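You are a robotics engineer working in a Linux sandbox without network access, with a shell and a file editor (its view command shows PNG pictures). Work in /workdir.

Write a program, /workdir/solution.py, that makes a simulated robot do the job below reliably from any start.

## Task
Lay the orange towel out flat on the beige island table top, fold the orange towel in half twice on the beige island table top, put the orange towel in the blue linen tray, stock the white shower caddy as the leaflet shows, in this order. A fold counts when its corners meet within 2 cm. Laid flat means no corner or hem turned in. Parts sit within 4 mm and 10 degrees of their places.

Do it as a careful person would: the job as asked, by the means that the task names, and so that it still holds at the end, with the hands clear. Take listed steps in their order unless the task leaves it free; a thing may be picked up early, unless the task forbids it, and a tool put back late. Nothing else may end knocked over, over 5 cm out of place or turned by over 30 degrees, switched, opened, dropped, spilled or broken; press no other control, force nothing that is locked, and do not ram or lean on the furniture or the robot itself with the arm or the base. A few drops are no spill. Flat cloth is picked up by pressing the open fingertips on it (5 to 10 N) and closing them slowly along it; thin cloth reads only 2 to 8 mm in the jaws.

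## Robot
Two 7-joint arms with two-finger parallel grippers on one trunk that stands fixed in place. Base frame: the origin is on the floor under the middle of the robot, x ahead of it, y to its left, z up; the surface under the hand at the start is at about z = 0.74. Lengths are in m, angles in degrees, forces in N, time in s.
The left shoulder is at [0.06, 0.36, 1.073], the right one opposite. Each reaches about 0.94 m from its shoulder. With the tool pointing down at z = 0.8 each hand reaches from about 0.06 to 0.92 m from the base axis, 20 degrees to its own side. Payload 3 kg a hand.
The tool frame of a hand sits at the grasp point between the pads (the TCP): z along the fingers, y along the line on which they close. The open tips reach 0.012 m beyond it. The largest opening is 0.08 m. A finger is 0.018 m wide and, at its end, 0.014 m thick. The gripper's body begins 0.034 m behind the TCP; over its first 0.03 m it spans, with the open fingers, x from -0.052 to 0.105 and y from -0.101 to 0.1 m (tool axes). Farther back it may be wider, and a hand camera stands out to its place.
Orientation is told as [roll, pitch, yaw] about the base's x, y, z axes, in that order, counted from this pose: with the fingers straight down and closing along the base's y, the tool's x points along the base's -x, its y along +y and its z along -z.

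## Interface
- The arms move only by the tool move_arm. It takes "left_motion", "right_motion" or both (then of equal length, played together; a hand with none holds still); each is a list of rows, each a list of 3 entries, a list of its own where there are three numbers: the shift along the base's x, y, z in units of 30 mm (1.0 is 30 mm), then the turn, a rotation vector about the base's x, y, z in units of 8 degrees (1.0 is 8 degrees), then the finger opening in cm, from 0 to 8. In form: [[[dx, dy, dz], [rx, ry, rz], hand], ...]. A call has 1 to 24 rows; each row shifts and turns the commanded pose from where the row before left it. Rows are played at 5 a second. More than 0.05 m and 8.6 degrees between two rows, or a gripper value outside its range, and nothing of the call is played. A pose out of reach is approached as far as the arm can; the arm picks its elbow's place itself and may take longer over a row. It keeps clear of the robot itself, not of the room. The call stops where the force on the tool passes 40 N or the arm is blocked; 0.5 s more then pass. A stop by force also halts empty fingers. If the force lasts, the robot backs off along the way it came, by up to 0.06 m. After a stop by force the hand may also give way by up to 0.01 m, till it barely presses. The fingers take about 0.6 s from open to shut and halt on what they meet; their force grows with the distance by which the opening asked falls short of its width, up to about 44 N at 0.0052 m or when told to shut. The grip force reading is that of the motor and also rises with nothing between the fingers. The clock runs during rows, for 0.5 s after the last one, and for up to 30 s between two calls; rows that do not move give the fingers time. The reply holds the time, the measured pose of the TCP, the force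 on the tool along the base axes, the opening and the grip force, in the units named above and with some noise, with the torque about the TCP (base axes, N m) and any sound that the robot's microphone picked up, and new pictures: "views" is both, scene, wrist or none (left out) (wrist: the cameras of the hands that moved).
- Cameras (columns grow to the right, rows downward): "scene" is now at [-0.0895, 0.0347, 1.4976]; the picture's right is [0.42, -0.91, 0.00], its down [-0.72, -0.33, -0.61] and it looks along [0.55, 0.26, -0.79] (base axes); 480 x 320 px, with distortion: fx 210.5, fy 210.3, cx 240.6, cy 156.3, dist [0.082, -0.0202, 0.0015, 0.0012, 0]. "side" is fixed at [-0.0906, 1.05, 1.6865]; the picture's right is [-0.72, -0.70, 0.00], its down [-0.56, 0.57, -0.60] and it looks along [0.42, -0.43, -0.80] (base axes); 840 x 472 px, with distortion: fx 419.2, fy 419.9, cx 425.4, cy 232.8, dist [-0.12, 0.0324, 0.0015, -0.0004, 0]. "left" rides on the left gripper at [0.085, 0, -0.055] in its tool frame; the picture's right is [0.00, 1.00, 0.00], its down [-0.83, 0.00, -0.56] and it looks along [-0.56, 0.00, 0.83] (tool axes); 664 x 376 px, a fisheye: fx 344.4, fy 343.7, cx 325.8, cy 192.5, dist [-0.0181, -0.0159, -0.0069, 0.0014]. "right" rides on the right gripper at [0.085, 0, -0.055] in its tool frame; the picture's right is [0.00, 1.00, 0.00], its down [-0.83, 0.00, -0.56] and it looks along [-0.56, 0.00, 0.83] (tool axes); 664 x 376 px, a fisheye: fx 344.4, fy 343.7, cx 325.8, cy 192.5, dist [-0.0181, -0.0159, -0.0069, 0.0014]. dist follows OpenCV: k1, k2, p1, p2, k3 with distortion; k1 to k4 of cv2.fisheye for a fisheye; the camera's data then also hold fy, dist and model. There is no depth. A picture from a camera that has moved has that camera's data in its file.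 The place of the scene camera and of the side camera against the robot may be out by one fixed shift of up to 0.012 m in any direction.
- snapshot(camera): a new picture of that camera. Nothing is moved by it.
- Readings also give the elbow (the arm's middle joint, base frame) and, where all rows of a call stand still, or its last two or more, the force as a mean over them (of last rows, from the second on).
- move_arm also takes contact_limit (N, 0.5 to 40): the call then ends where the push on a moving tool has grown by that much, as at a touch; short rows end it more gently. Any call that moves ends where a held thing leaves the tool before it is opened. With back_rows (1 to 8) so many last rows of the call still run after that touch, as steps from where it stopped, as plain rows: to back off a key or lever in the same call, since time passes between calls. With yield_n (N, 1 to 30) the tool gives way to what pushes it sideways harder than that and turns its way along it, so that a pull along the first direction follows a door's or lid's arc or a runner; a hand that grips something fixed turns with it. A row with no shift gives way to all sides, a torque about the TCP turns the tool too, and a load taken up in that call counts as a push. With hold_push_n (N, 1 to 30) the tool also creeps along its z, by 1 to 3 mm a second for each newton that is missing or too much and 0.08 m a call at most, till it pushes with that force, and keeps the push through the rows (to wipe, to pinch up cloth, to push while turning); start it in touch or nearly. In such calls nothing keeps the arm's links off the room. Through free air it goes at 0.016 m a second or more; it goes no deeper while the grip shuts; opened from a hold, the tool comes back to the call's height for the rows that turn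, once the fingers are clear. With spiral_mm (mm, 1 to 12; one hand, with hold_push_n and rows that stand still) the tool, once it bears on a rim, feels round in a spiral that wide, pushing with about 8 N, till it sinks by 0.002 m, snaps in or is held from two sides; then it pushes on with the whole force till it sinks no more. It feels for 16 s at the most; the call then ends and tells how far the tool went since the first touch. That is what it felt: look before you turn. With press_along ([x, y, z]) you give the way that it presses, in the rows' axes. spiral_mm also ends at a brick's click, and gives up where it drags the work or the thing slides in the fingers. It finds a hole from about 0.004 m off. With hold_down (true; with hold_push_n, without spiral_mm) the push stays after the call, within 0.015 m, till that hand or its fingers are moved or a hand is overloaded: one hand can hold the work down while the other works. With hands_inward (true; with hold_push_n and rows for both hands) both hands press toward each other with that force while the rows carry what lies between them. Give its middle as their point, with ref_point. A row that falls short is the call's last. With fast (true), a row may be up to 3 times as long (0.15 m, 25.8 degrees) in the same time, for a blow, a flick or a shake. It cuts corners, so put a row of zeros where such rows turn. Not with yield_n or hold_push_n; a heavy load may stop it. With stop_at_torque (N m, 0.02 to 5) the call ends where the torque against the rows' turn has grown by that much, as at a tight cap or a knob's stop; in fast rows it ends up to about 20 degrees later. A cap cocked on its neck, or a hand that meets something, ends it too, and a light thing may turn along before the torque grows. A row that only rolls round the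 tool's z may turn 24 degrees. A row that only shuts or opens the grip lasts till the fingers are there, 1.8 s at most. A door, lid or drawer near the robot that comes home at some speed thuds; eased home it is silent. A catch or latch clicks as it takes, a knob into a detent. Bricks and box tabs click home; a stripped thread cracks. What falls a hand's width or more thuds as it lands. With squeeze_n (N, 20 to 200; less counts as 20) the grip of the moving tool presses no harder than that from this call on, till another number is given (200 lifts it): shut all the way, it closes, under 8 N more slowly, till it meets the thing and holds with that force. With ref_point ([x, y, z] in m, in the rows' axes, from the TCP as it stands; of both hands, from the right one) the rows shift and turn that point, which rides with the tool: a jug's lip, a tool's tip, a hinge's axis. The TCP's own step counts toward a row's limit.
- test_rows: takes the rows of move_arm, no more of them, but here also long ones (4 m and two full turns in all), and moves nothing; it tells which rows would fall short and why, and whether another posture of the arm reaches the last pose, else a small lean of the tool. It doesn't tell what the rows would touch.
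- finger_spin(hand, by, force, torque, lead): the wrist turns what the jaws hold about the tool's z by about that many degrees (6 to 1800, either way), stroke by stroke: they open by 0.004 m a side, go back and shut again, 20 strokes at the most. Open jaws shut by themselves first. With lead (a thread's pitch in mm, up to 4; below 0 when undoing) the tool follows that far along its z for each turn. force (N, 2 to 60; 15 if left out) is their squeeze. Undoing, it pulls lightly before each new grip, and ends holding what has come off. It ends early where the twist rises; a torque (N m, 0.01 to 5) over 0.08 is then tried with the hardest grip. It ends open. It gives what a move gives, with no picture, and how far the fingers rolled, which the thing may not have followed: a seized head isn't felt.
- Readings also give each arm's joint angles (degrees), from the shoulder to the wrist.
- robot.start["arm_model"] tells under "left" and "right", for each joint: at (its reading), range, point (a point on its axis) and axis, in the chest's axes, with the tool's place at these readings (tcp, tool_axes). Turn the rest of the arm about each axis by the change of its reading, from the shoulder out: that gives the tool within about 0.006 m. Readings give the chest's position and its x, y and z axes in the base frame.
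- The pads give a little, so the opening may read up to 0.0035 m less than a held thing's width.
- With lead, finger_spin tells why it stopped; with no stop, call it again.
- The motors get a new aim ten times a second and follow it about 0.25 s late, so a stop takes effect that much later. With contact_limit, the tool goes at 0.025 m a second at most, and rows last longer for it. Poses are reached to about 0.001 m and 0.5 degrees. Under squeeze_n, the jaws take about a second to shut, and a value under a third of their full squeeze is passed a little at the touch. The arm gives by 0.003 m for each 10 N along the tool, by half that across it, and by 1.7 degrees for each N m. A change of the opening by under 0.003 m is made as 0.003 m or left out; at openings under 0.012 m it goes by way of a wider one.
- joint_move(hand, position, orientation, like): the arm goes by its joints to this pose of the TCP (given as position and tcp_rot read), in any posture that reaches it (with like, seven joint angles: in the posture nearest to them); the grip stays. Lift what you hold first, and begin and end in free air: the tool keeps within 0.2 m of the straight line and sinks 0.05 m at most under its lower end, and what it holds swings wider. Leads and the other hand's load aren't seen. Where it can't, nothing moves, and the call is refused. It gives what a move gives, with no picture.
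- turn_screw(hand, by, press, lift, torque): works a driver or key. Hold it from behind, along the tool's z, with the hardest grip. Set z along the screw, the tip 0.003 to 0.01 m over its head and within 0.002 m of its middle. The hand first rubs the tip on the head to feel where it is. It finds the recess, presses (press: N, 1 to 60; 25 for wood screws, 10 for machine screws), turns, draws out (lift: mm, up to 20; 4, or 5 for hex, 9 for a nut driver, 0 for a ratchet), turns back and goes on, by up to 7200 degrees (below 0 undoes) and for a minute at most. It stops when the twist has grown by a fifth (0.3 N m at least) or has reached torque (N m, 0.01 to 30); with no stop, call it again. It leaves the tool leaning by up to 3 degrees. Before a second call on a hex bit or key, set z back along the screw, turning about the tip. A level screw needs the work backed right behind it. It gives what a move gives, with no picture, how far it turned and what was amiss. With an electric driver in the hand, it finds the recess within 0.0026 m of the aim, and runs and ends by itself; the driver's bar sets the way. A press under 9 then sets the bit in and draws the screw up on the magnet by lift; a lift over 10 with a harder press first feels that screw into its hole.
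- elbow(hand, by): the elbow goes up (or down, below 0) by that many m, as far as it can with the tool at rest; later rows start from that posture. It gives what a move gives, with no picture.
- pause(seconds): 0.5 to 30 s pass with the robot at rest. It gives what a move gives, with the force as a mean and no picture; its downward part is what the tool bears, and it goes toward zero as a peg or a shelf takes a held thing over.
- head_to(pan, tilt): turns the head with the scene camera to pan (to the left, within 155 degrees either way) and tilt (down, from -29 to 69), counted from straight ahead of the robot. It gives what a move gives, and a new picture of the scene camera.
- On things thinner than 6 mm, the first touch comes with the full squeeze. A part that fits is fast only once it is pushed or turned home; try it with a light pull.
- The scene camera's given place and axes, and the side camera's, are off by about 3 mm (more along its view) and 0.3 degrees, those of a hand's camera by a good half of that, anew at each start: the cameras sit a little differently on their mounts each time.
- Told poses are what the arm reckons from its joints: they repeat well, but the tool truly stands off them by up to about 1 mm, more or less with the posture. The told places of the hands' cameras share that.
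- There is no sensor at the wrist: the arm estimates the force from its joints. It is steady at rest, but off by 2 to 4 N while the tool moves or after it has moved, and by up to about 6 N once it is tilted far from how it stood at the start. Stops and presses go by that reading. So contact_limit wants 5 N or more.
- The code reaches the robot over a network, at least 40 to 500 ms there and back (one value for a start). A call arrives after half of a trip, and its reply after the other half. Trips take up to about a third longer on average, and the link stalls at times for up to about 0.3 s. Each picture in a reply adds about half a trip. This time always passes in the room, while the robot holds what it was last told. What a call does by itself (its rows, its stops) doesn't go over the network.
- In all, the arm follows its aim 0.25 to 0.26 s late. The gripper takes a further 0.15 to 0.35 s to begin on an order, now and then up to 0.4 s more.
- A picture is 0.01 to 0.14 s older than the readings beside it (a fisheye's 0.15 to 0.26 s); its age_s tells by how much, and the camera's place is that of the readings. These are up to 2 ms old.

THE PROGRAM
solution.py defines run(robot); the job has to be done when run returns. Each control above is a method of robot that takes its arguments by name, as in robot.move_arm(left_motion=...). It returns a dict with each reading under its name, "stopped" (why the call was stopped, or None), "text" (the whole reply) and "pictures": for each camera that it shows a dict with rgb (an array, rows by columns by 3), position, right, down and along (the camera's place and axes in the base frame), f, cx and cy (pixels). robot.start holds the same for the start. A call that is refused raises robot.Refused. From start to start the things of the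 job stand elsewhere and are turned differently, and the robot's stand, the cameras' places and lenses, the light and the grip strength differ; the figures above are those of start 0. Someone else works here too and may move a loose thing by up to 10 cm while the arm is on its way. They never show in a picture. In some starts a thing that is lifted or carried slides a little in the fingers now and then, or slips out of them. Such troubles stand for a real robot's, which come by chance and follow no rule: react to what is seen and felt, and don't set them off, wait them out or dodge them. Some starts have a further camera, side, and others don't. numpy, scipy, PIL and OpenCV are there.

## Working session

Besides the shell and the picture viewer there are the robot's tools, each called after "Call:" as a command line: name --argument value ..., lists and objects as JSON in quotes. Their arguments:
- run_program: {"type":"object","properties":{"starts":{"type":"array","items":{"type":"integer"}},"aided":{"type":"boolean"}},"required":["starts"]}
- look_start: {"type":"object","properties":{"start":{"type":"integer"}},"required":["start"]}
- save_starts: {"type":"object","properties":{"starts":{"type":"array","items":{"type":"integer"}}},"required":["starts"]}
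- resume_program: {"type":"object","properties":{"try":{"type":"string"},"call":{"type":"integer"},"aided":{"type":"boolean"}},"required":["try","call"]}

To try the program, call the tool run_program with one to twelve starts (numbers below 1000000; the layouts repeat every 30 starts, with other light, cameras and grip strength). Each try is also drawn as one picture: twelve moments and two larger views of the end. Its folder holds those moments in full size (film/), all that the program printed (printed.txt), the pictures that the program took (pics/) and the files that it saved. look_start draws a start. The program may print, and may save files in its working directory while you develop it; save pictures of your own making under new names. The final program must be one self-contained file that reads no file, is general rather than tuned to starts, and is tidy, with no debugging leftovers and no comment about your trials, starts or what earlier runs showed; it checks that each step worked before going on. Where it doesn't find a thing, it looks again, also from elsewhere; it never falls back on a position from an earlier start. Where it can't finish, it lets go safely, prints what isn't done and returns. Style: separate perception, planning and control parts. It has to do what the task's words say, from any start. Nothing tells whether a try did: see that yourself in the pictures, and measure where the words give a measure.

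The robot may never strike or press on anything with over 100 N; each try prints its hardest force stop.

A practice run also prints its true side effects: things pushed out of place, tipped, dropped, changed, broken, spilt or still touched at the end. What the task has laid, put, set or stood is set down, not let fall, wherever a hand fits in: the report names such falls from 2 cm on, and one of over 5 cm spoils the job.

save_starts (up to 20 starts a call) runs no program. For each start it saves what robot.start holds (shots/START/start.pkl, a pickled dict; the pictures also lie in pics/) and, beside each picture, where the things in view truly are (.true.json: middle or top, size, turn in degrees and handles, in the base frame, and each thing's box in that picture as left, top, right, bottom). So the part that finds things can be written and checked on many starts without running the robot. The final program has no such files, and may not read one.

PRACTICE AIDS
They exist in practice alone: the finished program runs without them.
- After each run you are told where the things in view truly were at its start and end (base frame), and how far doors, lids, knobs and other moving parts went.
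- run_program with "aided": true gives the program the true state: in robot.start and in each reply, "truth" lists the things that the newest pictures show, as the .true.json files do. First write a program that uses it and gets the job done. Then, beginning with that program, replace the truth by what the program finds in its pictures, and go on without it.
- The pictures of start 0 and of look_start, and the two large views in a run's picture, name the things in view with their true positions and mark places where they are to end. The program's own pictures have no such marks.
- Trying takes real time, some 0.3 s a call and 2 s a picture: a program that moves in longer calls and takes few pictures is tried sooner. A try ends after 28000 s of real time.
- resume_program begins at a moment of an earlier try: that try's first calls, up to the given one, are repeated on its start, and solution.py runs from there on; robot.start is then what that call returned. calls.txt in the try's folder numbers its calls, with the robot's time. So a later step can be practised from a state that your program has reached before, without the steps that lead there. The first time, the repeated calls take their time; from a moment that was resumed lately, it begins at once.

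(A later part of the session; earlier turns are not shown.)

```bash
cd /workdir; cat src/c_stock.py src/d_arms.py
```

```text
# ---- Handling the items, which is the left hand's work -------------------------------------------------

Grasp = namedtuple("Grasp", "pose width cost")  # the pose is the tool's, in the item's frame
Goal = namedtuple("Goal", "pose cost")  # the pose is the item's
Transfer = namedtuple("Transfer", "cost item grasp pick drop goals")
TIGHTEST, ROOMY = 0.0025, 0.012
MOST_LEAN, LEAST_BEND = 66.0, -22.0
PICK_PLAY, DROP_PLAY = 0.012, 0.006
DEAD_END = 35.0


def surface(corners, spacing):
    """Points on the faces of a part that is given by its eight corners."""
    counts = [int(np.ceil(norm(np.diff(corners, axis=axis)).max() / spacing)) + 1 for axis in range(3)]
    shares = lattice(*(np.linspace(0, 1, count) for count in counts)).reshape(-1, 3)
    shares = shares[(shares % 1 == 0).any(1)]
    return np.column_stack([ndimage.map_coordinates(corners[..., axis], shares.T, order=1) for axis in range(3)])


FINGER_POINTS = np.vstack([surface(part, 0.005) for part in FINGER])
BODY_POINTS = np.vstack([WRIST, *(surface(part, 0.009) for part in HAND)])
PAD_POINTS = lattice(np.linspace(-0.008, 0.008, 7), [0.0], np.linspace(-0.006, 0.011, 7)).reshape(-1, 3)


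def hand_points(opening):
    return np.vstack([BODY_POINTS, *((FINGER_POINTS + Y * opening / 2) * (1, side, 1) for side in (-1, 1))])


def room(points, solids):
    """The least distance, up to ROOMY, that the points keep from the solids on their way straight down."""
    least, low, high = ROOMY, points.min(0), points.max(0)
    for solid in solids:
        extent = np.abs(solid.rotation) @ solid.half
        x0, y0, _ = solid.centre - extent - least
        x1, y1, z1 = solid.centre + extent + least
        if least < TIGHTEST or low[0] > x1 or high[0] < x0 or low[1] > y1 or high[1] < y0 or low[2] > z1:
            continue
        near = points[points[:, 2] < z1]
        near = near[(near[:, 0] > x0) & (near[:, 0] < x1) & (near[:, 1] > y0) & (near[:, 1] < y1)]
        for level in solid.centre[2] + extent[2] * np.array((0.0,) if solid.rotation[2, 2] > 0.999 else (0.0, 0.7)):
            near[:, 2] = np.maximum(near[:, 2], level)
            least = solid.distance(near).min(initial=least)
    return least


def effort(pose):
    """What a pose of the left hand costs; infinite where the hand leans too much or cannot get there."""
    lean = np.degrees(np.arccos(np.clip(-pose[1][2, 2], -1, 1)))
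    if lean > MOST_LEAN or abs(pose[1][2, 1]) > 0.33 or strain(LEFT, pose):
        return np.inf
    wound, bend = twist(LEFT, pose), wrist_bend(LEFT, pose)
    if wound > MOST_TWIST - lean / 3 or bend < LEAST_BEND:
        return np.inf
    cramp = max(0.0, 10 - bend) / 15 + max(0.0, 0.30 - span(LEFT, pose)) / 0.03
    return (lean / 35) ** 2 + (wound / 100) ** 2 + cramp ** 2 + 8 * abs(pose[1][2, 1])


@functools.cache
def grasps(item):
    """The ways of holding an item, but for its symmetries; they cost more the less of the pads bears on it."""
    top = item.height / 2
    if item.round:
        ways = [(item.parts[0], 0, pitch, Z * (top - depth)) for pitch in range(-30, 31, 15) for depth in (0.001, 0.003)]
        ways += [(item.parts[1], 0, side * pitch, X * side * 0.004 + Z * (top - depth))
                 for side in (-1, 1) for pitch in (38, 45, 52, 60, 90, 105, 120) for depth in (0.027, 0.031, 0.036, 0.042)]
    else:
        top -= item.bristles
        depths = (-0.003, -0.001, 0.002, 0.006, 0.012, 0.02)
        ways = [(item.parts[-1], 0, pitch, X * shift + Z * (top - depth))
                for pitch in range(-90, 91, 15) for shift in np.arange(-3, 4) * 0.008 for depth in depths]
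        ways += [(item.parts[-1], 90, side * pitch, Y * side * shift + Z * (top - depth)) for side in (-1, 1)
                 for pitch in (0, 30, 45, 52, 58, 64, 90, 110) for shift in (0, 0.004, 0.008, 0.01) for depth in depths[1:]]
    found = []
    for part, yaw, pitch, place in ways:
        pose, width = (place, tool(yaw, pitch)), 2 * part.half[0 if yaw else 1]
        bearing = np.mean(part.distance(carried(PAD_POINTS, pose)) < 0)
        if bearing > 0.4 and clearance(carried(hand_points(width + 0.003), pose), item.parts).min() > 0.001:
            found.append(Grasp(pose, width, 12 * (1 - bearing) ** 2 + (norm(place[:2]) / 0.02) ** 2))
    return sorted(found, key=lambda grasp: grasp.cost)


def best_pose(item, grasp, goals, play, solids, bound=np.inf, present=None):
    """The cheapest pose of the hand that has the item at one of the goals, with its cost; (inf, None) if none is."""
    options = []
    for goal, symmetry in itertools.product(goals, item.symmetries):
        pose = compose((goal.pose[0], goal.pose[1] @ symmetry), grasp.pose)
        if goal.cost < bound:
            change = 0 if present is None else np.sqrt(abs(3 - np.sum(present * pose[1])))
            options.append((goal.cost + effort(pose) + change, pose))
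    best, points = (np.inf, None), hand_points(grasp.width + play)
    for cost, pose in sorted(options, key=lambda option: option[0]):
        if cost >= min(bound, best[0]):
            break
        gap = room(carried(points, pose), solids)
        cost += ((ROOMY - gap) / 0.004) ** 2
        if gap >= TIGHTEST and cost < best[0]:
            best = cost, pose
    return best


class Stock:
    """What is known of the caddy, its board, the items and the free table round them."""

    def __init__(self, table, caddy, board, spots):
        self.table, self.caddy, self.board, self.spots = table, caddy, board, spots
        self.loose, self.seated = {}, []

    def poses(self):
        return self.loose | {item: seat(item, self.caddy) for item in self.seated}

    def things(self, but=None):
        return [caddy_solid(self.caddy)] + [solid for item, pose in self.poses().items() if item is not but
                                            for solid in item.solids(pose)]

    def obstacles(self, but=None):
        """The things, the table, the board, the tray, and the room behind the caddy where the leaflet stands."""
        table, tray = self.table, self.table.tray
        return [Solid(table.spot(1, 0, TABLE_Z - 0.1), (1, 2, 0.1)), self.board, *self.things(but),
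                Solid(at_height(tray.middle, TABLE_Z), (*TRAY_SIZE / 2, 0.04), tray.rotation),
                Solid((self.caddy[0][0] + 0.7, table.lane, TABLE_Z), (0.5, 2, 0.22))]

    def seats(self, item):
        """The item in its pocket, or so little above its seat that the pocket guides it there."""
        return [Goal(raised(seat(item, self.caddy), height), height / 0.003) for height in np.arange(0, 0.015, 0.002)]

    def free_spot(self, item, beyond=-np.inf):
        """The roomiest place on the bare table, to the left of a line, that is in easy reach."""
        places, radii = self.spots
        radii = np.minimum(radii, clearance(places, [self.board, *self.things(item)]))
        usable = np.nonzero((radii > 0.05) & (places[:, 1] > max(beyond, self.table.lane - 0.05)))[0]
        scores = [min(radii[index], 0.13) - 0.4 * abs(span(LEFT, (places[index], tool())) - 0.42) for index in usable]
        if not scores:
            raise Trouble("there is no free place on the table")
        return places[usable[np.argmax(scores)]]

    def places(self, item, upright, beyond=-np.inf):
        """The item on the bare table, upright or as it rests now; a block may be let go tilted a little."""
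        rotation, spot = np.eye(3) if upright else levelled(item, self.loose[item][1]), self.free_spot(item, beyond)
        yaws = [0] if item.round and upright else range(0, 180 if upright else 360, 30)
        tilts = (0, -6, 6, -12, 12) if upright and not item.round else (0,)
        return [Goal(resting(item, spot, turn(yaw * Z) @ turn(tilt * X) @ rotation, TABLE_Z), abs(tilt) / 4)
                for yaw, tilt in itertools.product(yaws, tilts)]

    def stopovers(self, item, upright, beyond=-np.inf, dead_ends=True):
        """Places on the table, each dearer by what it costs to go on from it: upright if the item lies, else to its pocket."""
        goals, around = self.places(item, upright, beyond), self.obstacles(item)
        standing = is_upright(goals[0].pose)
        onward = self.seats(item) if standing else self.places(item, True, beyond)

        @functools.cache
        def drop_cost(index):
            return best_pose(item, grasps(item)[index], onward, DROP_PLAY, around)[0]

        def onward_cost(pose):
            least = DEAD_END
            for index, grasp in enumerate(grasps(item)):
                if grasp.cost + (drop_cost(index) if standing else 0) < least:
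                    cost = grasp.cost + best_pose(item, grasp, [Goal(pose, 0.0)], PICK_PLAY, around, least - grasp.cost)[0]
                    least = min(least, cost + drop_cost(index)) if cost < least else least
            return least

        costs = np.array([goal.cost + onward_cost(resting(item, goal.pose[0], levelled(item, goal.pose[1]), TABLE_Z))
                          for goal in goals])
        return [Goal(goal.pose, cost - costs.min()) for goal, cost in zip(goals, costs) if dead_ends or cost < DEAD_END]

    def transfers(self, item, goals, bound=np.inf, among=None, present=None):
        """The cheapest ways of taking the item to one of the goals, the best first."""
        around, start, found = self.obstacles(item), [Goal(self.loose[item], 0.0)], []
        for grasp in among or grasps(item):
            pick_cost, pick = best_pose(item, grasp, start, PICK_PLAY, around, bound - grasp.cost, present)
            if pick is not None:
                drop_cost, drop = best_pose(item, grasp, goals, DROP_PLAY, around, bound - grasp.cost - pick_cost, pick[1])
                if drop is not None:
                    found.append(Transfer(grasp.cost + pick_cost + drop_cost, item, grasp, pick, drop, goals))
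                    bound = min(bound, found[-1].cost + 2)
        return sorted(found, key=lambda transfer: transfer.cost)

    def steps_to_seat(self, item):
        """Lists of transfers that help the item to its pocket: upright, straight there, into the open, or a neighbour away."""
        if not is_upright(self.loose[item], 40):
            yield self.transfers(item, self.stopovers(item, upright=True))
        yield self.transfers(item, self.seats(item))
        yield self.transfers(item, self.stopovers(item, upright=False, dead_ends=False))
        yield from self.steps_to_clear(item)

    def steps_out_of_lane(self, item):
        beyond = self.table.lane + 0.3
        yield self.transfers(item, self.places(item, True, beyond), 15)
        yield self.transfers(item, self.stopovers(item, False, beyond))
        yield from self.steps_to_clear(item, beyond)

    def steps_to_clear(self, item, beyond=-np.inf):
        ends = np.array([self.loose[item][0], seat(item, self.caddy)[0]])
        distances = {other: norm(pose[0] - ends).min() for other, pose in self.loose.items() if other is not item}
        for other in sorted(distances, key=distances.get):
            if distances[other] < 0.16:
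                yield self.transfers(other, self.places(other, False, beyond))

    def in_lane(self):
        return [item for item, pose in self.loose.items() if carried(item.skin, pose)[:, 1].min() < self.table.lane + 0.225]

    def way_over(self, start, end, points, but=None):
        """Poses above the start and the end, at the least height at which the points pass everything."""
        solids, lowest = self.obstacles(but), max(start[0][2], end[0][2])
        for z in np.arange(lowest, lowest + 0.25, 0.01):
            ends = [(at_height(pose[0], z), pose[1]) for pose in (start, end)]
            path = rows_between(LEFT, *ends, rows_needed(LEFT, *ends, 0.015, 8))
            if all(room(carried(points, raised(pose, -0.01)), solids) >= ROOMY for pose in path):
                break
        return ends

    def lookout(self, item, pose, yaws, slant=35):
        """The pose from which the camera sees most of the item from close by."""
        def score(option):
            sights = carried(item.spots, pose), carried(CAMERA_PLACE, option)
            return in_sight(*sights, self.things(item)).mean() - 0.1 * min(effort(option), 99)

        options = (viewpoint(LEFT, pose[0], yaw, 0.19, slant) for yaw in yaws)
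        return max((raised(option, max(0.0, 0.89 - option[0][2])) for option in options), key=score)


# ======================================================================================================
# Control
# ======================================================================================================

OPEN, SHUT = 0.08, 0.0
EASY_POSTURES = {LEFT: [0, 0, 0, 110, 0, 70, 0], RIGHT: [45, 10, 0, 110, 0, 60, 0]}


class Arms:
    """The robot's two arms, driven by poses."""

    def __init__(self, robot):
        self.robot, self.reading = robot, robot.start
        self.grips = {hand: OPEN if self.opening(hand) > 0.02 else SHUT for hand in INWARD}
        self.mounts = {hand: np.zeros(6) for hand in INWARD}
        self.tones = dict.fromkeys(INWARD)

    def pose(self, hand):
        roll, pitch, yaw = self.reading[hand + "_tcp_rot"]
        return np.array(self.reading[hand + "_position"], float), tool(yaw, pitch, roll)

    def place(self, hand):
        return self.pose(hand)[0]

    def opening(self, hand):
        return self.reading[hand + "_opening"]

    def holds(self, hand):
        return self.grips[hand] == SHUT and self.opening(hand) > 0.002

    def is_wound(self, hand):
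        """Whether the elbow has drifted far to a side."""
        return abs(self.reading[hand + "_joint angles"][2]) > 45

    def _call(self, control, **arguments):
        try:
            return getattr(self.robot, control)(**arguments)
        except self.robot.Refused as refusal:
            raise Trouble(f"{control} was refused: {refusal}") from refusal

    def _rows(self, hand, poses, grips):
        return [[((b[0] - a[0]) / 0.03).tolist(), (turn_between(a[1], b[1]) / 8).tolist(), float(grip) * 100]
                for a, b, grip in zip([self.pose(hand), *poses], poses, grips)]

    def _play(self, rows, **options):
        """Play the rows of one or both hands; returns why they were stopped, or None."""
        for first in range(0, len(next(iter(rows.values()))), 24):
            self.reading = self._call("move_arm", **options,
                                      **{hand + "_motion": own[first:first + 24] for hand, own in rows.items()})
            if self.reading["stopped"]:
                break
        return self.reading["stopped"]

    def move(self, *goals, step=0.045, grip=None, within=0.025, **options):
        """Go through the goals, each a dict of hands and poses.  Returns whether a contact limit ended it."""
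        hands = list(goals[0])
        paths = {hand: [self.pose(hand)] for hand in hands}
        for goal in goals:
            count = max(rows_needed(hand, paths[hand][-1], goal[hand], step, 8.2) for hand in hands)
            for hand in hands:
                paths[hand] += rows_between(hand, paths[hand][-1], goal[hand], count)
        if grip is not None:
            self.grips.update(dict.fromkeys(hands, grip))
        holding = [hand for hand in hands if self.holds(hand) and grip is None]
        stop = self._play({hand: self._rows(hand, path[1:], itertools.repeat(self.grips[hand]))
                           for hand, path in paths.items()}, **options)
        for hand in holding:
            if not self.holds(hand):
                raise Trouble(f"the {hand} hand lost what it held")
        if stop and "contact_limit" in options and "as was asked" in stop:
            return True
        if stop:
            raise Trouble(stop)
        for hand in hands:
            if norm(self.place(hand) - goals[-1][hand][0]) > within:
                raise Trouble(f"the {hand} hand fell short of its goal")
        return False

    def follow(self, hand, *poses, **options):
        return self.move(*({hand: pose} for pose in poses), **options)

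    def fingers(self, hands, grips, **options):
        """Stand still for one row for each of the openings."""
        self.grips.update(dict.fromkeys(hands, grips[-1]))
        return self._play({hand: self._rows(hand, [self.pose(hand)] * len(grips), grips) for hand in hands}, **options)

    def open_aside(self, hand, opening, shift, **options):
        """Open the fingers bit by bit while the hand shifts, so that one of them stays where it is."""
        (place, rotation), shares = self.pose(hand), np.arange(1, 13) / 12
        self.grips[hand] = opening
        grips = self.opening(hand) + shares * (opening - self.opening(hand))
        self._play({hand: self._rows(hand, [(place + shift * share, rotation) for share in shares], grips)}, **options)

    def wait(self, hand, rows):
        self.fingers([hand], [self.grips[hand]] * rows)

    def travel(self, goal, height=0.92, **options):
        """Go to the goal by way of a height at which the hands clear everything on the table."""
        def lifted(poses):
            return {hand: raised(pose, max(0.0, height - pose[0][2])) for hand, pose in poses.items()}

        start = {hand: self.pose(hand) for hand in goal}
        stops = [lifted(poses) for poses in (start, goal) if any(pose[0][2] < height - 0.005 for pose in poses.values())]
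        self.move(*stops, goal, **options)

    def unwind(self, hand, pose, height=0.95):
        """Go to a pose in free air, bringing the elbow and the wrist back to an easy posture."""
        self.travel({hand: raised(self.pose(hand), max(0.0, height - self.place(hand)[2]))}, within=0.1)
        angles = Rotation.from_matrix(pose[1] @ tool()).as_euler("xyz", degrees=True)
        try:
            self.reading = self._call("joint_move", hand=hand, position=pose[0].tolist(), orientation=angles.tolist(),
                                      like=EASY_POSTURES[hand])
        except Trouble:
            self.follow(hand, pose, within=0.1)

    def withdraw(self, poses):
        """Open the hands and take them clear of everything, as far as they will go."""
        for hand, pose in poses.items():
            try:
                self.fingers([hand], [OPEN] * 2)
                self.travel({hand: pose}, within=0.1)
            except Trouble as trouble:
                print(f"The {hand} hand did not get to its rest: {trouble}")

    def reaches(self, hand, poses):
        """Whether the arm would get through these poses from where it stands."""
        path = [self.pose(hand)]
        for pose in poses:
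            path += rows_between(hand, path[-1], pose, rows_needed(hand, path[-1], pose, 1.0, 75.0))
        rows = self._rows(hand, path[1:25], itertools.repeat(self.grips[hand]))
        return "every row is in reach" in self._call("test_rows", **{hand + "_motion": rows})["text"]

    def look(self, hand):
        picture = self._call("snapshot", camera=hand)["pictures"][hand]
        view = View(picture, self.opening(hand), self.mounts[hand], self.tones[hand])
        self.tones[hand] = view.tone
        return view

    def look_from(self, hand, pose, **options):
        self.travel({hand: pose}, within=0.1, **options)
        self.wait(hand, 1)
        return self.look(hand)


def survey_table(arms, near=()):
    """Find the tray and the table's front edge."""
    for ahead, aside in (*near, (0.52, -0.1), (0.5, 0.2), (0.55, -0.45), (0.7, -0.2)):
        target = np.array([ahead, aside, TRAY_RIM_Z])
        try:
            for _ in range(3):
                outline = Outline(arms.look_from(RIGHT, viewpoint(RIGHT, target, 90, 0.42), grip=OPEN), "blue", TRAY_RIM_Z)
                if norm(outline.middle - target) < 0.05 and not outline.hidden.any():
                    tray = Rectangle(outline)
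                    if np.abs(tray.size - TRAY_SIZE).max() < 0.02:
                        return Table(front_edge(outline.view, tray), tray)
                target = outline.middle
        except Trouble as trouble:
            print(f"Looking again for the tray: {trouble}")
    raise Trouble("the linen tray was not found")
```

```bash
cd /workdir; cat src/f_caddy.py src/g_run.py src/z_dev.py dev/y1.py dev/x4.py mk.sh
```

```text
class CaddyWork:
    """Stocking the caddy, and before that clearing the towel's lane of its items."""

    # Where the camera looks to survey the table: how far ahead, how far aside, and at which yaw.
    SURVEY = ((0.2, 0.1, -90), (0.13, 0.45, -125), (0.17, 0.33, -65), (0.13, 0.27, -10), (0.13, 0.52, 5), (0.17, 0.45, 65))

    def __init__(self, arms, table):
        self.arms, self.table = arms, table
        self.stock, self.way_back, self.surveys, self.is_calibrated = None, None, 0, False

    def clear_lane(self):
        """Move the items that lie in the towel's way to the far side of the board."""
        def step():
            in_lane = self.stock.in_lane()
            if in_lane:
                self.transfer(self.stock.steps_out_of_lane(in_lane[0]))
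            return not in_lane

        self.repeat(step, 8, "the towel's lane could not be cleared")

    def do(self):
        """Seat the items in the leaflet's order, and check them all at the end."""
        def step():
            item = next((each for each in ITEMS if each not in self.stock.seated), None)
            if item is None:
                return self.check_all()
            if item not in self.stock.loose:
                raise Trouble(f"the {item.name} is not to be seen")
            self.transfer(self.stock.steps_to_seat(item))
            return False

        self.repeat(step, 26, "the caddy is not fully stocked")

    def repeat(self, step, times, failure):
        """Take steps till one tells that the work is done; after a trouble, look at everything anew."""
        known = False
        for _ in range(times):
            try:
                if not known:
                    self.survey()
                    known = True
                if step():
                    return
            except Trouble as trouble:
                print(f"Looking at the items anew: {trouble}")
                self.let_go()
                known = False
        raise Trouble(failure)

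    # ---- Looking -------------------------------------------------------------------------------------

    def look(self):
        self.arms.wait(LEFT, 1)
        return self.arms.look(LEFT)

    def survey(self):
        """Find the caddy, its board, the free table and the items, each time from other sides."""
        arms, spot, seated = self.arms, self.table.spot, self.stock.seated if self.stock else []
        arms.travel({RIGHT: self.table.rest(RIGHT)}, grip=OPEN, within=0.1)
        swing, self.surveys = (0, 15, -15)[self.surveys % 3], self.surveys + 1
        poses = [viewpoint(LEFT, spot(ahead, aside, BOARD_Z + 0.02), yaw + swing, 0.31, 30) for ahead, aside, yaw in self.SURVEY]
        if arms.is_wound(LEFT):
            arms.unwind(LEFT, poses[0])
        views = [arms.look_from(LEFT, pose, grip=OPEN) for pose in poses]
        low, high = spot(-0.03, -0.15, 0), spot(0.5, 0.8, 0)
        caddy = self.locate_caddy(views, spot_caddy(views, low, high), seated)
        self.stock = stock = Stock(self.table, caddy, find_board(views, caddy), free_spots(views, low, high))
        for item in ITEMS:
            self.note_pocket(item, pose_in_pocket(item, caddy, views, stock.things()), 0.004)
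        sought = [item for item in ITEMS if item not in stock.poses()]
        stock.loose |= find_items(sought, views, low, high, caddy, stock.board, stock.things())

    def locate_caddy(self, views, caddy, seated):
        """The caddy's exact pose.  The first time, close views of it also tell how the camera sits on its mount."""
        arms = self.arms
        if caddy is None:
            raise Trouble("the caddy is not to be seen")
        yaws = (70,) if self.is_calibrated else (70, 0, -60)
        views += [arms.look_from(LEFT, viewpoint(LEFT, caddy[0], yaw, 0.19, 20), height=0.89) for yaw in yaws]
        hiding = [solid for item in seated for solid in item.solids(seat(item, caddy))]
        fit = fit_caddy(caddy, views, hiding, arms.mounts[LEFT], calibrate=not self.is_calibrated)
        if fit is None:
            raise Trouble("the caddy's pockets do not show")
        caddy, arms.mounts[LEFT] = fit
        self.is_calibrated = True
        return caddy

    def check_scene(self, view, item):
        """Make sure that the other things in the view still stand where they stood."""
        for other, pose in self.stock.loose.items():
            if other is not item and has_left(other, pose, view, self.stock.things(other)):
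                raise Trouble(f"the {other.name} is no longer where it was")

    def check_caddy(self, view, hiding):
        stock = self.stock
        fit = fit_caddy(stock.caddy, [view], hiding, self.arms.mounts[LEFT])
        if fit:
            stock.caddy = fit[0]
        elif rims_in_sight(view, stock.caddy, hiding) > 45:
            raise Trouble("the caddy is no longer where it was")

    def note_pocket(self, item, pose, within):
        """Count an item that is seen in its pocket as seated if it sits home, else as loose."""
        if is_home(item, pose, self.stock.caddy, within):
            self.stock.seated.append(item)
        elif pose is not None:
            self.stock.loose[item] = pose

    def check_all(self):
        """Make sure that every item is seen to sit home."""
        stock = self.stock
        views = [self.arms.look_from(LEFT, viewpoint(LEFT, stock.caddy[0] + Z * 0.02, yaw, 0.21, 45), height=0.89, grip=OPEN)
                 for yaw in (-35, 35)]
        for item in ITEMS:
            if not is_home(item, pose_in_pocket(item, stock.caddy, views, stock.things(item)), stock.caddy, 0.004):
                raise Trouble(f"the {item.name} does not sit home")
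        return True

    # ---- Handling ------------------------------------------------------------------------------------

    def go_over(self, pose, points, but=None, **options):
        """Go to a pose by the lowest clear way; the points are those of the hand and its load."""
        if self.arms.is_wound(LEFT) and norm((self.arms.place(LEFT) - pose[0])[:2]) > 0.06:
            self.arms.unwind(LEFT, eased(LEFT, self.table.spot(0.2, 0.35, 1.02), 0), 1.02)
        self.arms.follow(LEFT, *self.stock.way_over(self.arms.pose(LEFT), pose, points, but), pose, within=0.01, **options)

    def is_above(self, pose):
        place, rotation = self.arms.pose(LEFT)
        return norm((place - pose[0])[:2]) < 0.006 and norm(turn_between(rotation, pose[1])) < 5

    def in_reach(self, transfers):
        """The first of the transfers that the arm would get through."""
        for transfer in transfers[:5]:
            stops = [raised(pose, height) for pose in (transfer.pick, transfer.drop) for height in (0.08, 0, 0.08)]
            if self.arms.reaches(LEFT, stops):
                return transfer
        return None

    def transfer(self, steps):
        """Carry out the first of the planned steps that is in reach."""
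        if self.arms.is_wound(LEFT):
            self.arms.unwind(LEFT, eased(LEFT, self.table.spot(0.2, 0.35, 0.97), 0))
        for transfers in steps:
            transfer = self.in_reach(transfers)
            if transfer:
                transfer = self.approach(transfer, [each.grasp for each in transfers[:40]])
                self.pick(transfer)
                return self.set_down(transfer)
        raise Trouble("the hand has no room to take the item")

    def approach(self, transfer, shortlist):
        """Measure the item from the side and from above the grasp; returns the transfer for where it truly is."""
        arms, stock, item = self.arms, self.stock, transfer.item
        yaw = lean_and_yaw(LEFT, transfer.pick)[1]
        self.go_over(stock.lookout(item, stock.loose[item], yaw + np.array((-90, -60, 60, 90))), hand_points(OPEN), grip=OPEN)
        views = [self.look()]
        for _ in range(3):
            top = carried(item.skin, stock.loose[item])[:, 2].max()
            self.go_over(raised(transfer.pick, top + 0.04 - transfer.pick[0][2]), hand_points(OPEN), grip=transfer.grasp.width + PICK_PLAY)
            views.append(self.look())
            self.check_scene(views[-1], item)
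            pose = refine_item(item, stock.loose[item], views, stock.things(item))
            if pose is None:
                raise Trouble(f"the {item.name} is not where it was")
            stock.loose[item] = pose
            same = stock.transfers(item, transfer.goals, transfer.cost + 3, [transfer.grasp], transfer.pick[1])
            transfer = same[0] if same else self.in_reach(stock.transfers(item, transfer.goals, among=shortlist))
            if transfer is None:
                break
            if self.is_above(transfer.pick) and arms.grips[LEFT] == transfer.grasp.width + PICK_PLAY:
                return transfer
        raise Trouble(f"the hand has no room to take the {item.name}")

    def pick(self, transfer):
        arms, item, pose = self.arms, transfer.item, transfer.pick
        self.way_back = pose
        arms.follow(LEFT, (at_height(pose[0], arms.place(LEFT)[2] - 0.008), pose[1]))
        if arms.follow(LEFT, pose, step=0.005, contact_limit=7) and arms.place(LEFT)[2] > pose[0][2] + 0.002:
            raise Trouble(f"the hand touched something on its way to the {item.name}")
        arms.fingers([LEFT], [SHUT] * 2)
        if abs(arms.opening(LEFT) + 0.001 - transfer.grasp.width) > 0.004:
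            arms.fingers([LEFT], [transfer.grasp.width + PICK_PLAY] * 2)
            raise Trouble(f"the fingers did not close on the {item.name}")

    def set_down(self, transfer):
        """Carry the item over its goal, see how it sits in the fingers, lower it and let go."""
        arms, stock, (_, item, grasp, _, pose, goals) = self.arms, self.stock, transfer
        to_seat = caddy_solid(stock.caddy).distance(at_height(goals[0].pose[0], CADDY_TOP_Z)) < 0.01
        del stock.loose[item]
        for _ in range(6):
            load = carried(item.skin, inverse(grasp.pose))
            hover = raised(pose, (CADDY_TOP_Z if to_seat else TABLE_Z) + 0.02 - carried(load, pose)[:, 2].min())
            self.go_over(hover, np.vstack([hand_points(grasp.width), load]), step=0.035)
            view = self.look()
            held = held_pose(item, compose(arms.pose(LEFT), inverse(grasp.pose)), arms.pose(LEFT), view)
            if held is None:
                raise Trouble(f"the {item.name} has shifted in the fingers")
            grasp = grasp._replace(pose=compose(inverse(held), arms.pose(LEFT)))
            if to_seat:
                self.check_caddy(view, stock.things()[1:] + item.solids(held))
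                goals = stock.seats(item)
            self.check_scene(view, item)
            pose = best_pose(item, grasp, goals, DROP_PLAY, stock.obstacles(), present=arms.pose(LEFT)[1])[1]
            if pose is None:
                raise Trouble(f"the {item.name} sits too badly in the fingers")
            if self.is_above(pose) and (self.insert if to_seat else self.stand)(item, grasp, pose):
                return
        raise Trouble(f"the {item.name} could not be set down in its place")

    def stand(self, item, grasp, pose):
        arms = self.arms
        arms.follow(LEFT, raised(pose, 0.008), raised(pose, 0.005), raised(pose, 0.002), pose, raised(pose, -0.001),
                    step=0.005, contact_limit=7)
        place, rotation = compose(arms.pose(LEFT), inverse(grasp.pose))
        self.stock.loose[item] = resting(item, place, levelled(item, rotation), TABLE_Z)
        self.release(grasp.width + PICK_PLAY)
        return True

    def insert(self, item, grasp, pose):
        """Lower the item into its pocket, feeling round for it if it lands on the rim; returns whether it went in."""
        arms, stock = self.arms, self.stock
        depth = CADDY_TOP_Z - carried(item.skin, compose(pose, inverse(grasp.pose)))[:, 2].min()
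        arms.follow(LEFT, raised(pose, depth + 0.008))
        arms.follow(LEFT, *(raised(pose, depth + height) for height in (0.004, 0.002, 0, -0.002, -0.004)), pose,
                    step=0.005, contact_limit=7)
        if arms.place(LEFT)[2] > pose[0][2] + depth - 0.008:
            arms.fingers([LEFT], [SHUT] * 3, hold_push_n=5, spiral_mm=4, press_along=[0, 0, -1])
        if arms.place(LEFT)[2] > pose[0][2] + depth - 0.008 or norm(turn_between(arms.pose(LEFT)[1], pose[1])) > 5:
            arms.follow(LEFT, raised(arms.pose(LEFT), depth + 0.01), step=0.02)
            return False
        self.release(grasp.width + DROP_PLAY)
        self.note_pocket(item, pose_in_pocket(item, stock.caddy, [self.look()], stock.things()) or seat(item, stock.caddy), 0.009)
        return True

    def release(self, opening):
        self.arms.fingers([LEFT], [opening] * 2)
        self.arms.follow(LEFT, raised(self.arms.pose(LEFT), 0.06), step=0.02)

    def let_go(self):
        """Set down on the bare table whatever the hand holds, the way it rested before, and lift the hand."""
        arms = self.arms
        try:
            if arms.holds(LEFT):
                pose = at_height(self.stock.free_spot(None), TABLE_Z + 0.015), self.way_back[1]
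                arms.travel({LEFT: raised(pose, self.way_back[0][2] + 0.03 - pose[0][2])}, height=0.98)
                arms.follow(LEFT, pose, step=0.004, contact_limit=6)
                self.release(min(OPEN, arms.opening(LEFT) + 0.02))
        except Trouble as trouble:
            print(f"While setting an item down: {trouble}")
        arms.follow(LEFT, raised(arms.pose(LEFT), max(0.0, 0.92 - arms.place(LEFT)[2])), within=0.1)


# ======================================================================================================
# The job
# ======================================================================================================

def run(robot):
    """Do the job; print whatever part of it is left undone."""
    arms = Arms(robot)
    try:
        table = survey_table(arms)
    except Trouble as trouble:
        print(f"Nothing is done: {trouble}")
        return
    towel, caddy = TowelWork(arms, table), CaddyWork(arms, table)
    for step in (caddy.clear_lane, towel.do, caddy.do):
        try:
            step()
        except Trouble as trouble:
            print(f"Not done: {trouble}")
    arms.withdraw({hand: table.rest(hand) for hand in INWARD})

# ---------------- dev ----------------
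import os, pickle, time, traceback, functools
np.set_printoptions(precision=3, suppress=True, linewidth=200)
_log = open('log.txt', 'w'); _T0 = time.time()
START = int(os.getcwd().split('start')[-1]) if 'start' in os.getcwd() else 0
def print(*a): _log.write(' '.join(str(x) for x in a) + '\n'); _log.flush()
class Spy:
    def __init__(s, r): s.r = r; s.start = r.start; s.Refused = r.Refused; s.n = 0; s.truth = {}; s.last = r.start; s.tag = ''
    def __getattr__(s, name):
        def call(**kw):
            out = getattr(s.r, name)(**kw); s.n += 1
            if 'time' in out and 'left_position' in out: s.last = out
            if name in ('move_arm', 'joint_move'):
                hs = [h for h in ('left', 'right') if h + '_motion' in kw or kw.get('hand') == h]
                print(f'  {s.n} t={out["time"]:.0f}', name[0], {k: v for k, v in kw.items() if 'motion' not in k and name == 'move_arm'} or '',
                      *[f'{h[0]}: {out[h+"_position"]} {out[h+"_tcp_rot"]} F{out[h+"_ft_force"]} o={out[h+"_opening"]} j={[round(j) for j in out[h+"_joint angles"]]}' for h in hs], (out['stopped'] or '')[:90])
                extra = [l for l in out['text'].split('\n') if not l.startswith(('time', 'left_', 'right_', 'chest', 'head', 'stopped', 'truth', 'stops so')) and l.strip() and 'joints allow' not in l]
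                if extra and not out['stopped']: print('    TEXT', ' | '.join(extra)[:300])
            if name == 'test_rows': print(f'  {s.n} test', out['text'][:200])
            if out.get('pictures'):
                cam = next(iter(out['pictures'])); tr = {t['name']: t for t in out.get('truth') or [] if 'centre' in t}; s.truth.update(tr)
                pickle.dump(dict(pictures=dict(out['pictures']), truth=out.get('truth'), opening=s.last.get(cam + '_opening'), reading={k: v for k, v in s.last.items() if k.startswith(('left', 'right'))}, mount=np.array(ARMS[0].mounts[cam]) if ARMS and cam in ('left', 'right') else None), open(f'snap_{s.n:03d}_{cam}_{s.tag}.pkl', 'wb'))
                t = tr.get('orange towel')
                print(f'  {s.n} snap {cam} {s.tag}', *( [t['own_corners'], t['lies_open'], t['top_z']] if t and s.tag[:2] != 'c_' else []))
            return out
        return call
ARMS = []; SPY = []
def brief(v):
    if isinstance(v, Corner): return f"C({v.tip[:2]} {v.inward:.0f} {v.flaw:.0f})"
    if isinstance(v, Rectangle): return f'Rect(mid={v.middle[:2]} yaw={v.yaw:.1f} size={v.size*1000} ext={v.extent*1000} gaps={v.corner_gaps*1000} bulge={v.bulge*1000:.1f} whole={v.whole})'
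    if isinstance(v, Outline): return f'Outline(mid={v.middle[:2]} area={v.area/0.141:.3f} hidden={v.hidden.sum()})'
    if isinstance(v, Item): return v.colour
    if isinstance(v, Table): return f'Table(edge={v.edge:.4f} lane={v.lane:.4f} {brief(v.tray)})'
    if isinstance(v, tuple) and len(v) == 2 and getattr(v[1], 'shape', 0) == (3, 3):
        return f'P({np.round(v[0],4).tolist()} z={np.round(v[1][:,2],2).tolist()} x={heading(v[1][:,0]):.1f})'
    if isinstance(v, dict): return '{' + ', '.join(f'{brief(k)}: {brief(x)}' for k, x in v.items()) + '}'
    if isinstance(v, (list, tuple)): return '[' + ', '.join(brief(x) for x in v[:8]) + ']'
    if isinstance(v, float): return f'{v:.4f}'
    return str(v) if isinstance(v, (np.ndarray, str, int, type(None))) else type(v).__name__
def trace(cls, prefix=''):
    for name, f in list(vars(cls).items()):
        if callable(f) and not name.startswith('_') and not isinstance(f, staticmethod):
            def w(self, *a, _f=f, _n=name, **k):
                old = SPY[0].tag; SPY[0].tag = prefix + _n
                print(f'> {_n}', *map(brief, a), *[f'{x}={brief(y)}' for x, y in k.items()], f'real={time.time()-_T0:.0f}')
                try: r = _f(self, *a, **k)
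                except Trouble as e: print(f'! {_n}: {e}'); raise
                finally: SPY[0].tag = old
                if r is not None: print(f'< {_n}', brief(r))
                return r
            setattr(cls, name, w)
_init = Arms.__init__
def _i(self, robot): _init(self, robot); ARMS.append(self)
Arms.__init__ = _i
trace(TowelWork)
if 'CaddyWork' in globals(): trace(CaddyWork, 'c_')
def rect(o):
    try: r = Rectangle(o); print('RECT', brief(r)); return r
    except Trouble as e: print('RECT none')
_real_run = globals().get('run')
def run(robot):
    spy = Spy(robot); SPY.append(spy)
    try: (globals().get('trial') or _real_run)(spy)
    except Exception: print(traceback.format_exc())
    print('END', spy.last['time'], f'real={time.time()-_T0:.0f}')
def tru(item, pose):
    t = SPY[0].truth.get(item.name)
    return f' vs true {((pose[0]-t["centre"])*1e3).round(1)} t{t["tilt"]} y{t["yaw"]}' if t and pose is not None else ''
def spyfn(name, say):
    f = globals()[name]
    def w(*a, **k):
        t0 = time.process_time(); r = f(*a, **k); print(f'= {name}', say(r, *a, **k), f'cpu={time.process_time()-t0:.1f}'); return r
    globals()[name] = w
spyfn('refine_item', lambda r, it, *a: f'{it.colour} {brief(r)}{tru(it, r)}')
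spyfn('held_pose', lambda r, it, p, g, *a: f'{it.colour} {"SAME" if r is p else "SLIP"} {brief(r)}{tru(it, r)}' + (f' shift {(g[1].T@(r[0]-p[0])*1e3).round(1)} turn {(g[1].T@turn_between(p[1], r[1])).round(1)}' if r else ''))
spyfn('pose_in_pocket', lambda r, it, c, *a: f'{it.colour} ' + (f'h={(r[0]-seat(it, c)[0])[2]*1e3:.1f} z={r[1][:,2].round(2)}' if r else 'None') + tru(it, seat(it, c)))
spyfn('fit_caddy', lambda r, c, *a, **k: (f'{brief(r[0])} moved {((r[0][0]-c[0])*1e3).round(1)} true {SPY[0].truth.get("white shower caddy", {}).get("centre")}' if r else 'None'))
spyfn('find_items', lambda r, *a: ''.join(f'\n=    {i.colour} {brief(p)}{tru(i, p)}' for i, p in r.items()))
_brief = brief
def brief(v):
    if isinstance(v, Transfer): return f'T({v.item.colour} c={v.cost:.1f} {brief(v.grasp)} pick={ang(v.pick)} drop={ang(v.drop)})'
    if isinstance(v, Grasp): return f'G({(v.pose[0]*1e3).round(1)} w={v.width*1e3:.0f})'
    if isinstance(v, list) and v and isinstance(v[0], (Transfer, Grasp, Solid, View)): return f'[{len(v)}]'
    if isinstance(v, np.ndarray) and v.size > 9: return 'pts'
    return _brief(v)
def ang(p): return f'{p[0].round(4).tolist()}{np.round(Rotation.from_matrix(p[1]@tool()).as_euler("xyz", degrees=True)).astype(int).tolist()}'
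TROUBLES=[0]
_lg = CaddyWork.let_go
def lg(self):
    _lg(self); TROUBLES[0]+=1
    if TROUBLES[0]>=4 or SPY[0].last['time']>420: raise RuntimeError('enough')
CaddyWork.let_go = lg
def trial(robot):
    arms = Arms(robot); table = survey_table(arms); print(brief(table))
    c = CaddyWork(arms, table); c.clear_lane()
    sv = c.survey; first=[1]
    c.survey = lambda: first.pop() if first else sv()
    c.do(); arms.withdraw({hand: table.rest(hand) for hand in INWARD})
_look = TowelWork.look
def look(self, *a, **k):
    o = _look(self, *a, **k); rect(o); print('CORNERS', [(c.tip[:2].round(3).tolist(), round(c.inward), round(c.flaw)) for c in o.corners()]); return o
TowelWork.look = look
_td = TowelWork.take_diagonal
def td(self, *a, **k):
    if SPY[0].last['time'] > 200: raise RuntimeError('enough')
    return _td(self, *a, **k)
TowelWork.take_diagonal = td
def trial(robot):
    arms = Arms(robot); table = survey_table(arms); print(brief(table))
    TowelWork(arms, table).do()
#!/bin/bash
# mk.sh [trial file]  -> solution.py with dev tail ; mk.sh final -> clean
cd /workdir
cat src/[a-y]_*.py > solution.py
if [ "$1" != final ]; then cat src/z_dev.py >> solution.py; [ -n "$1" ] && cat dev/$1.py >> solution.py; fi
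python -m py_compile solution.py && wc -l solution.py
```

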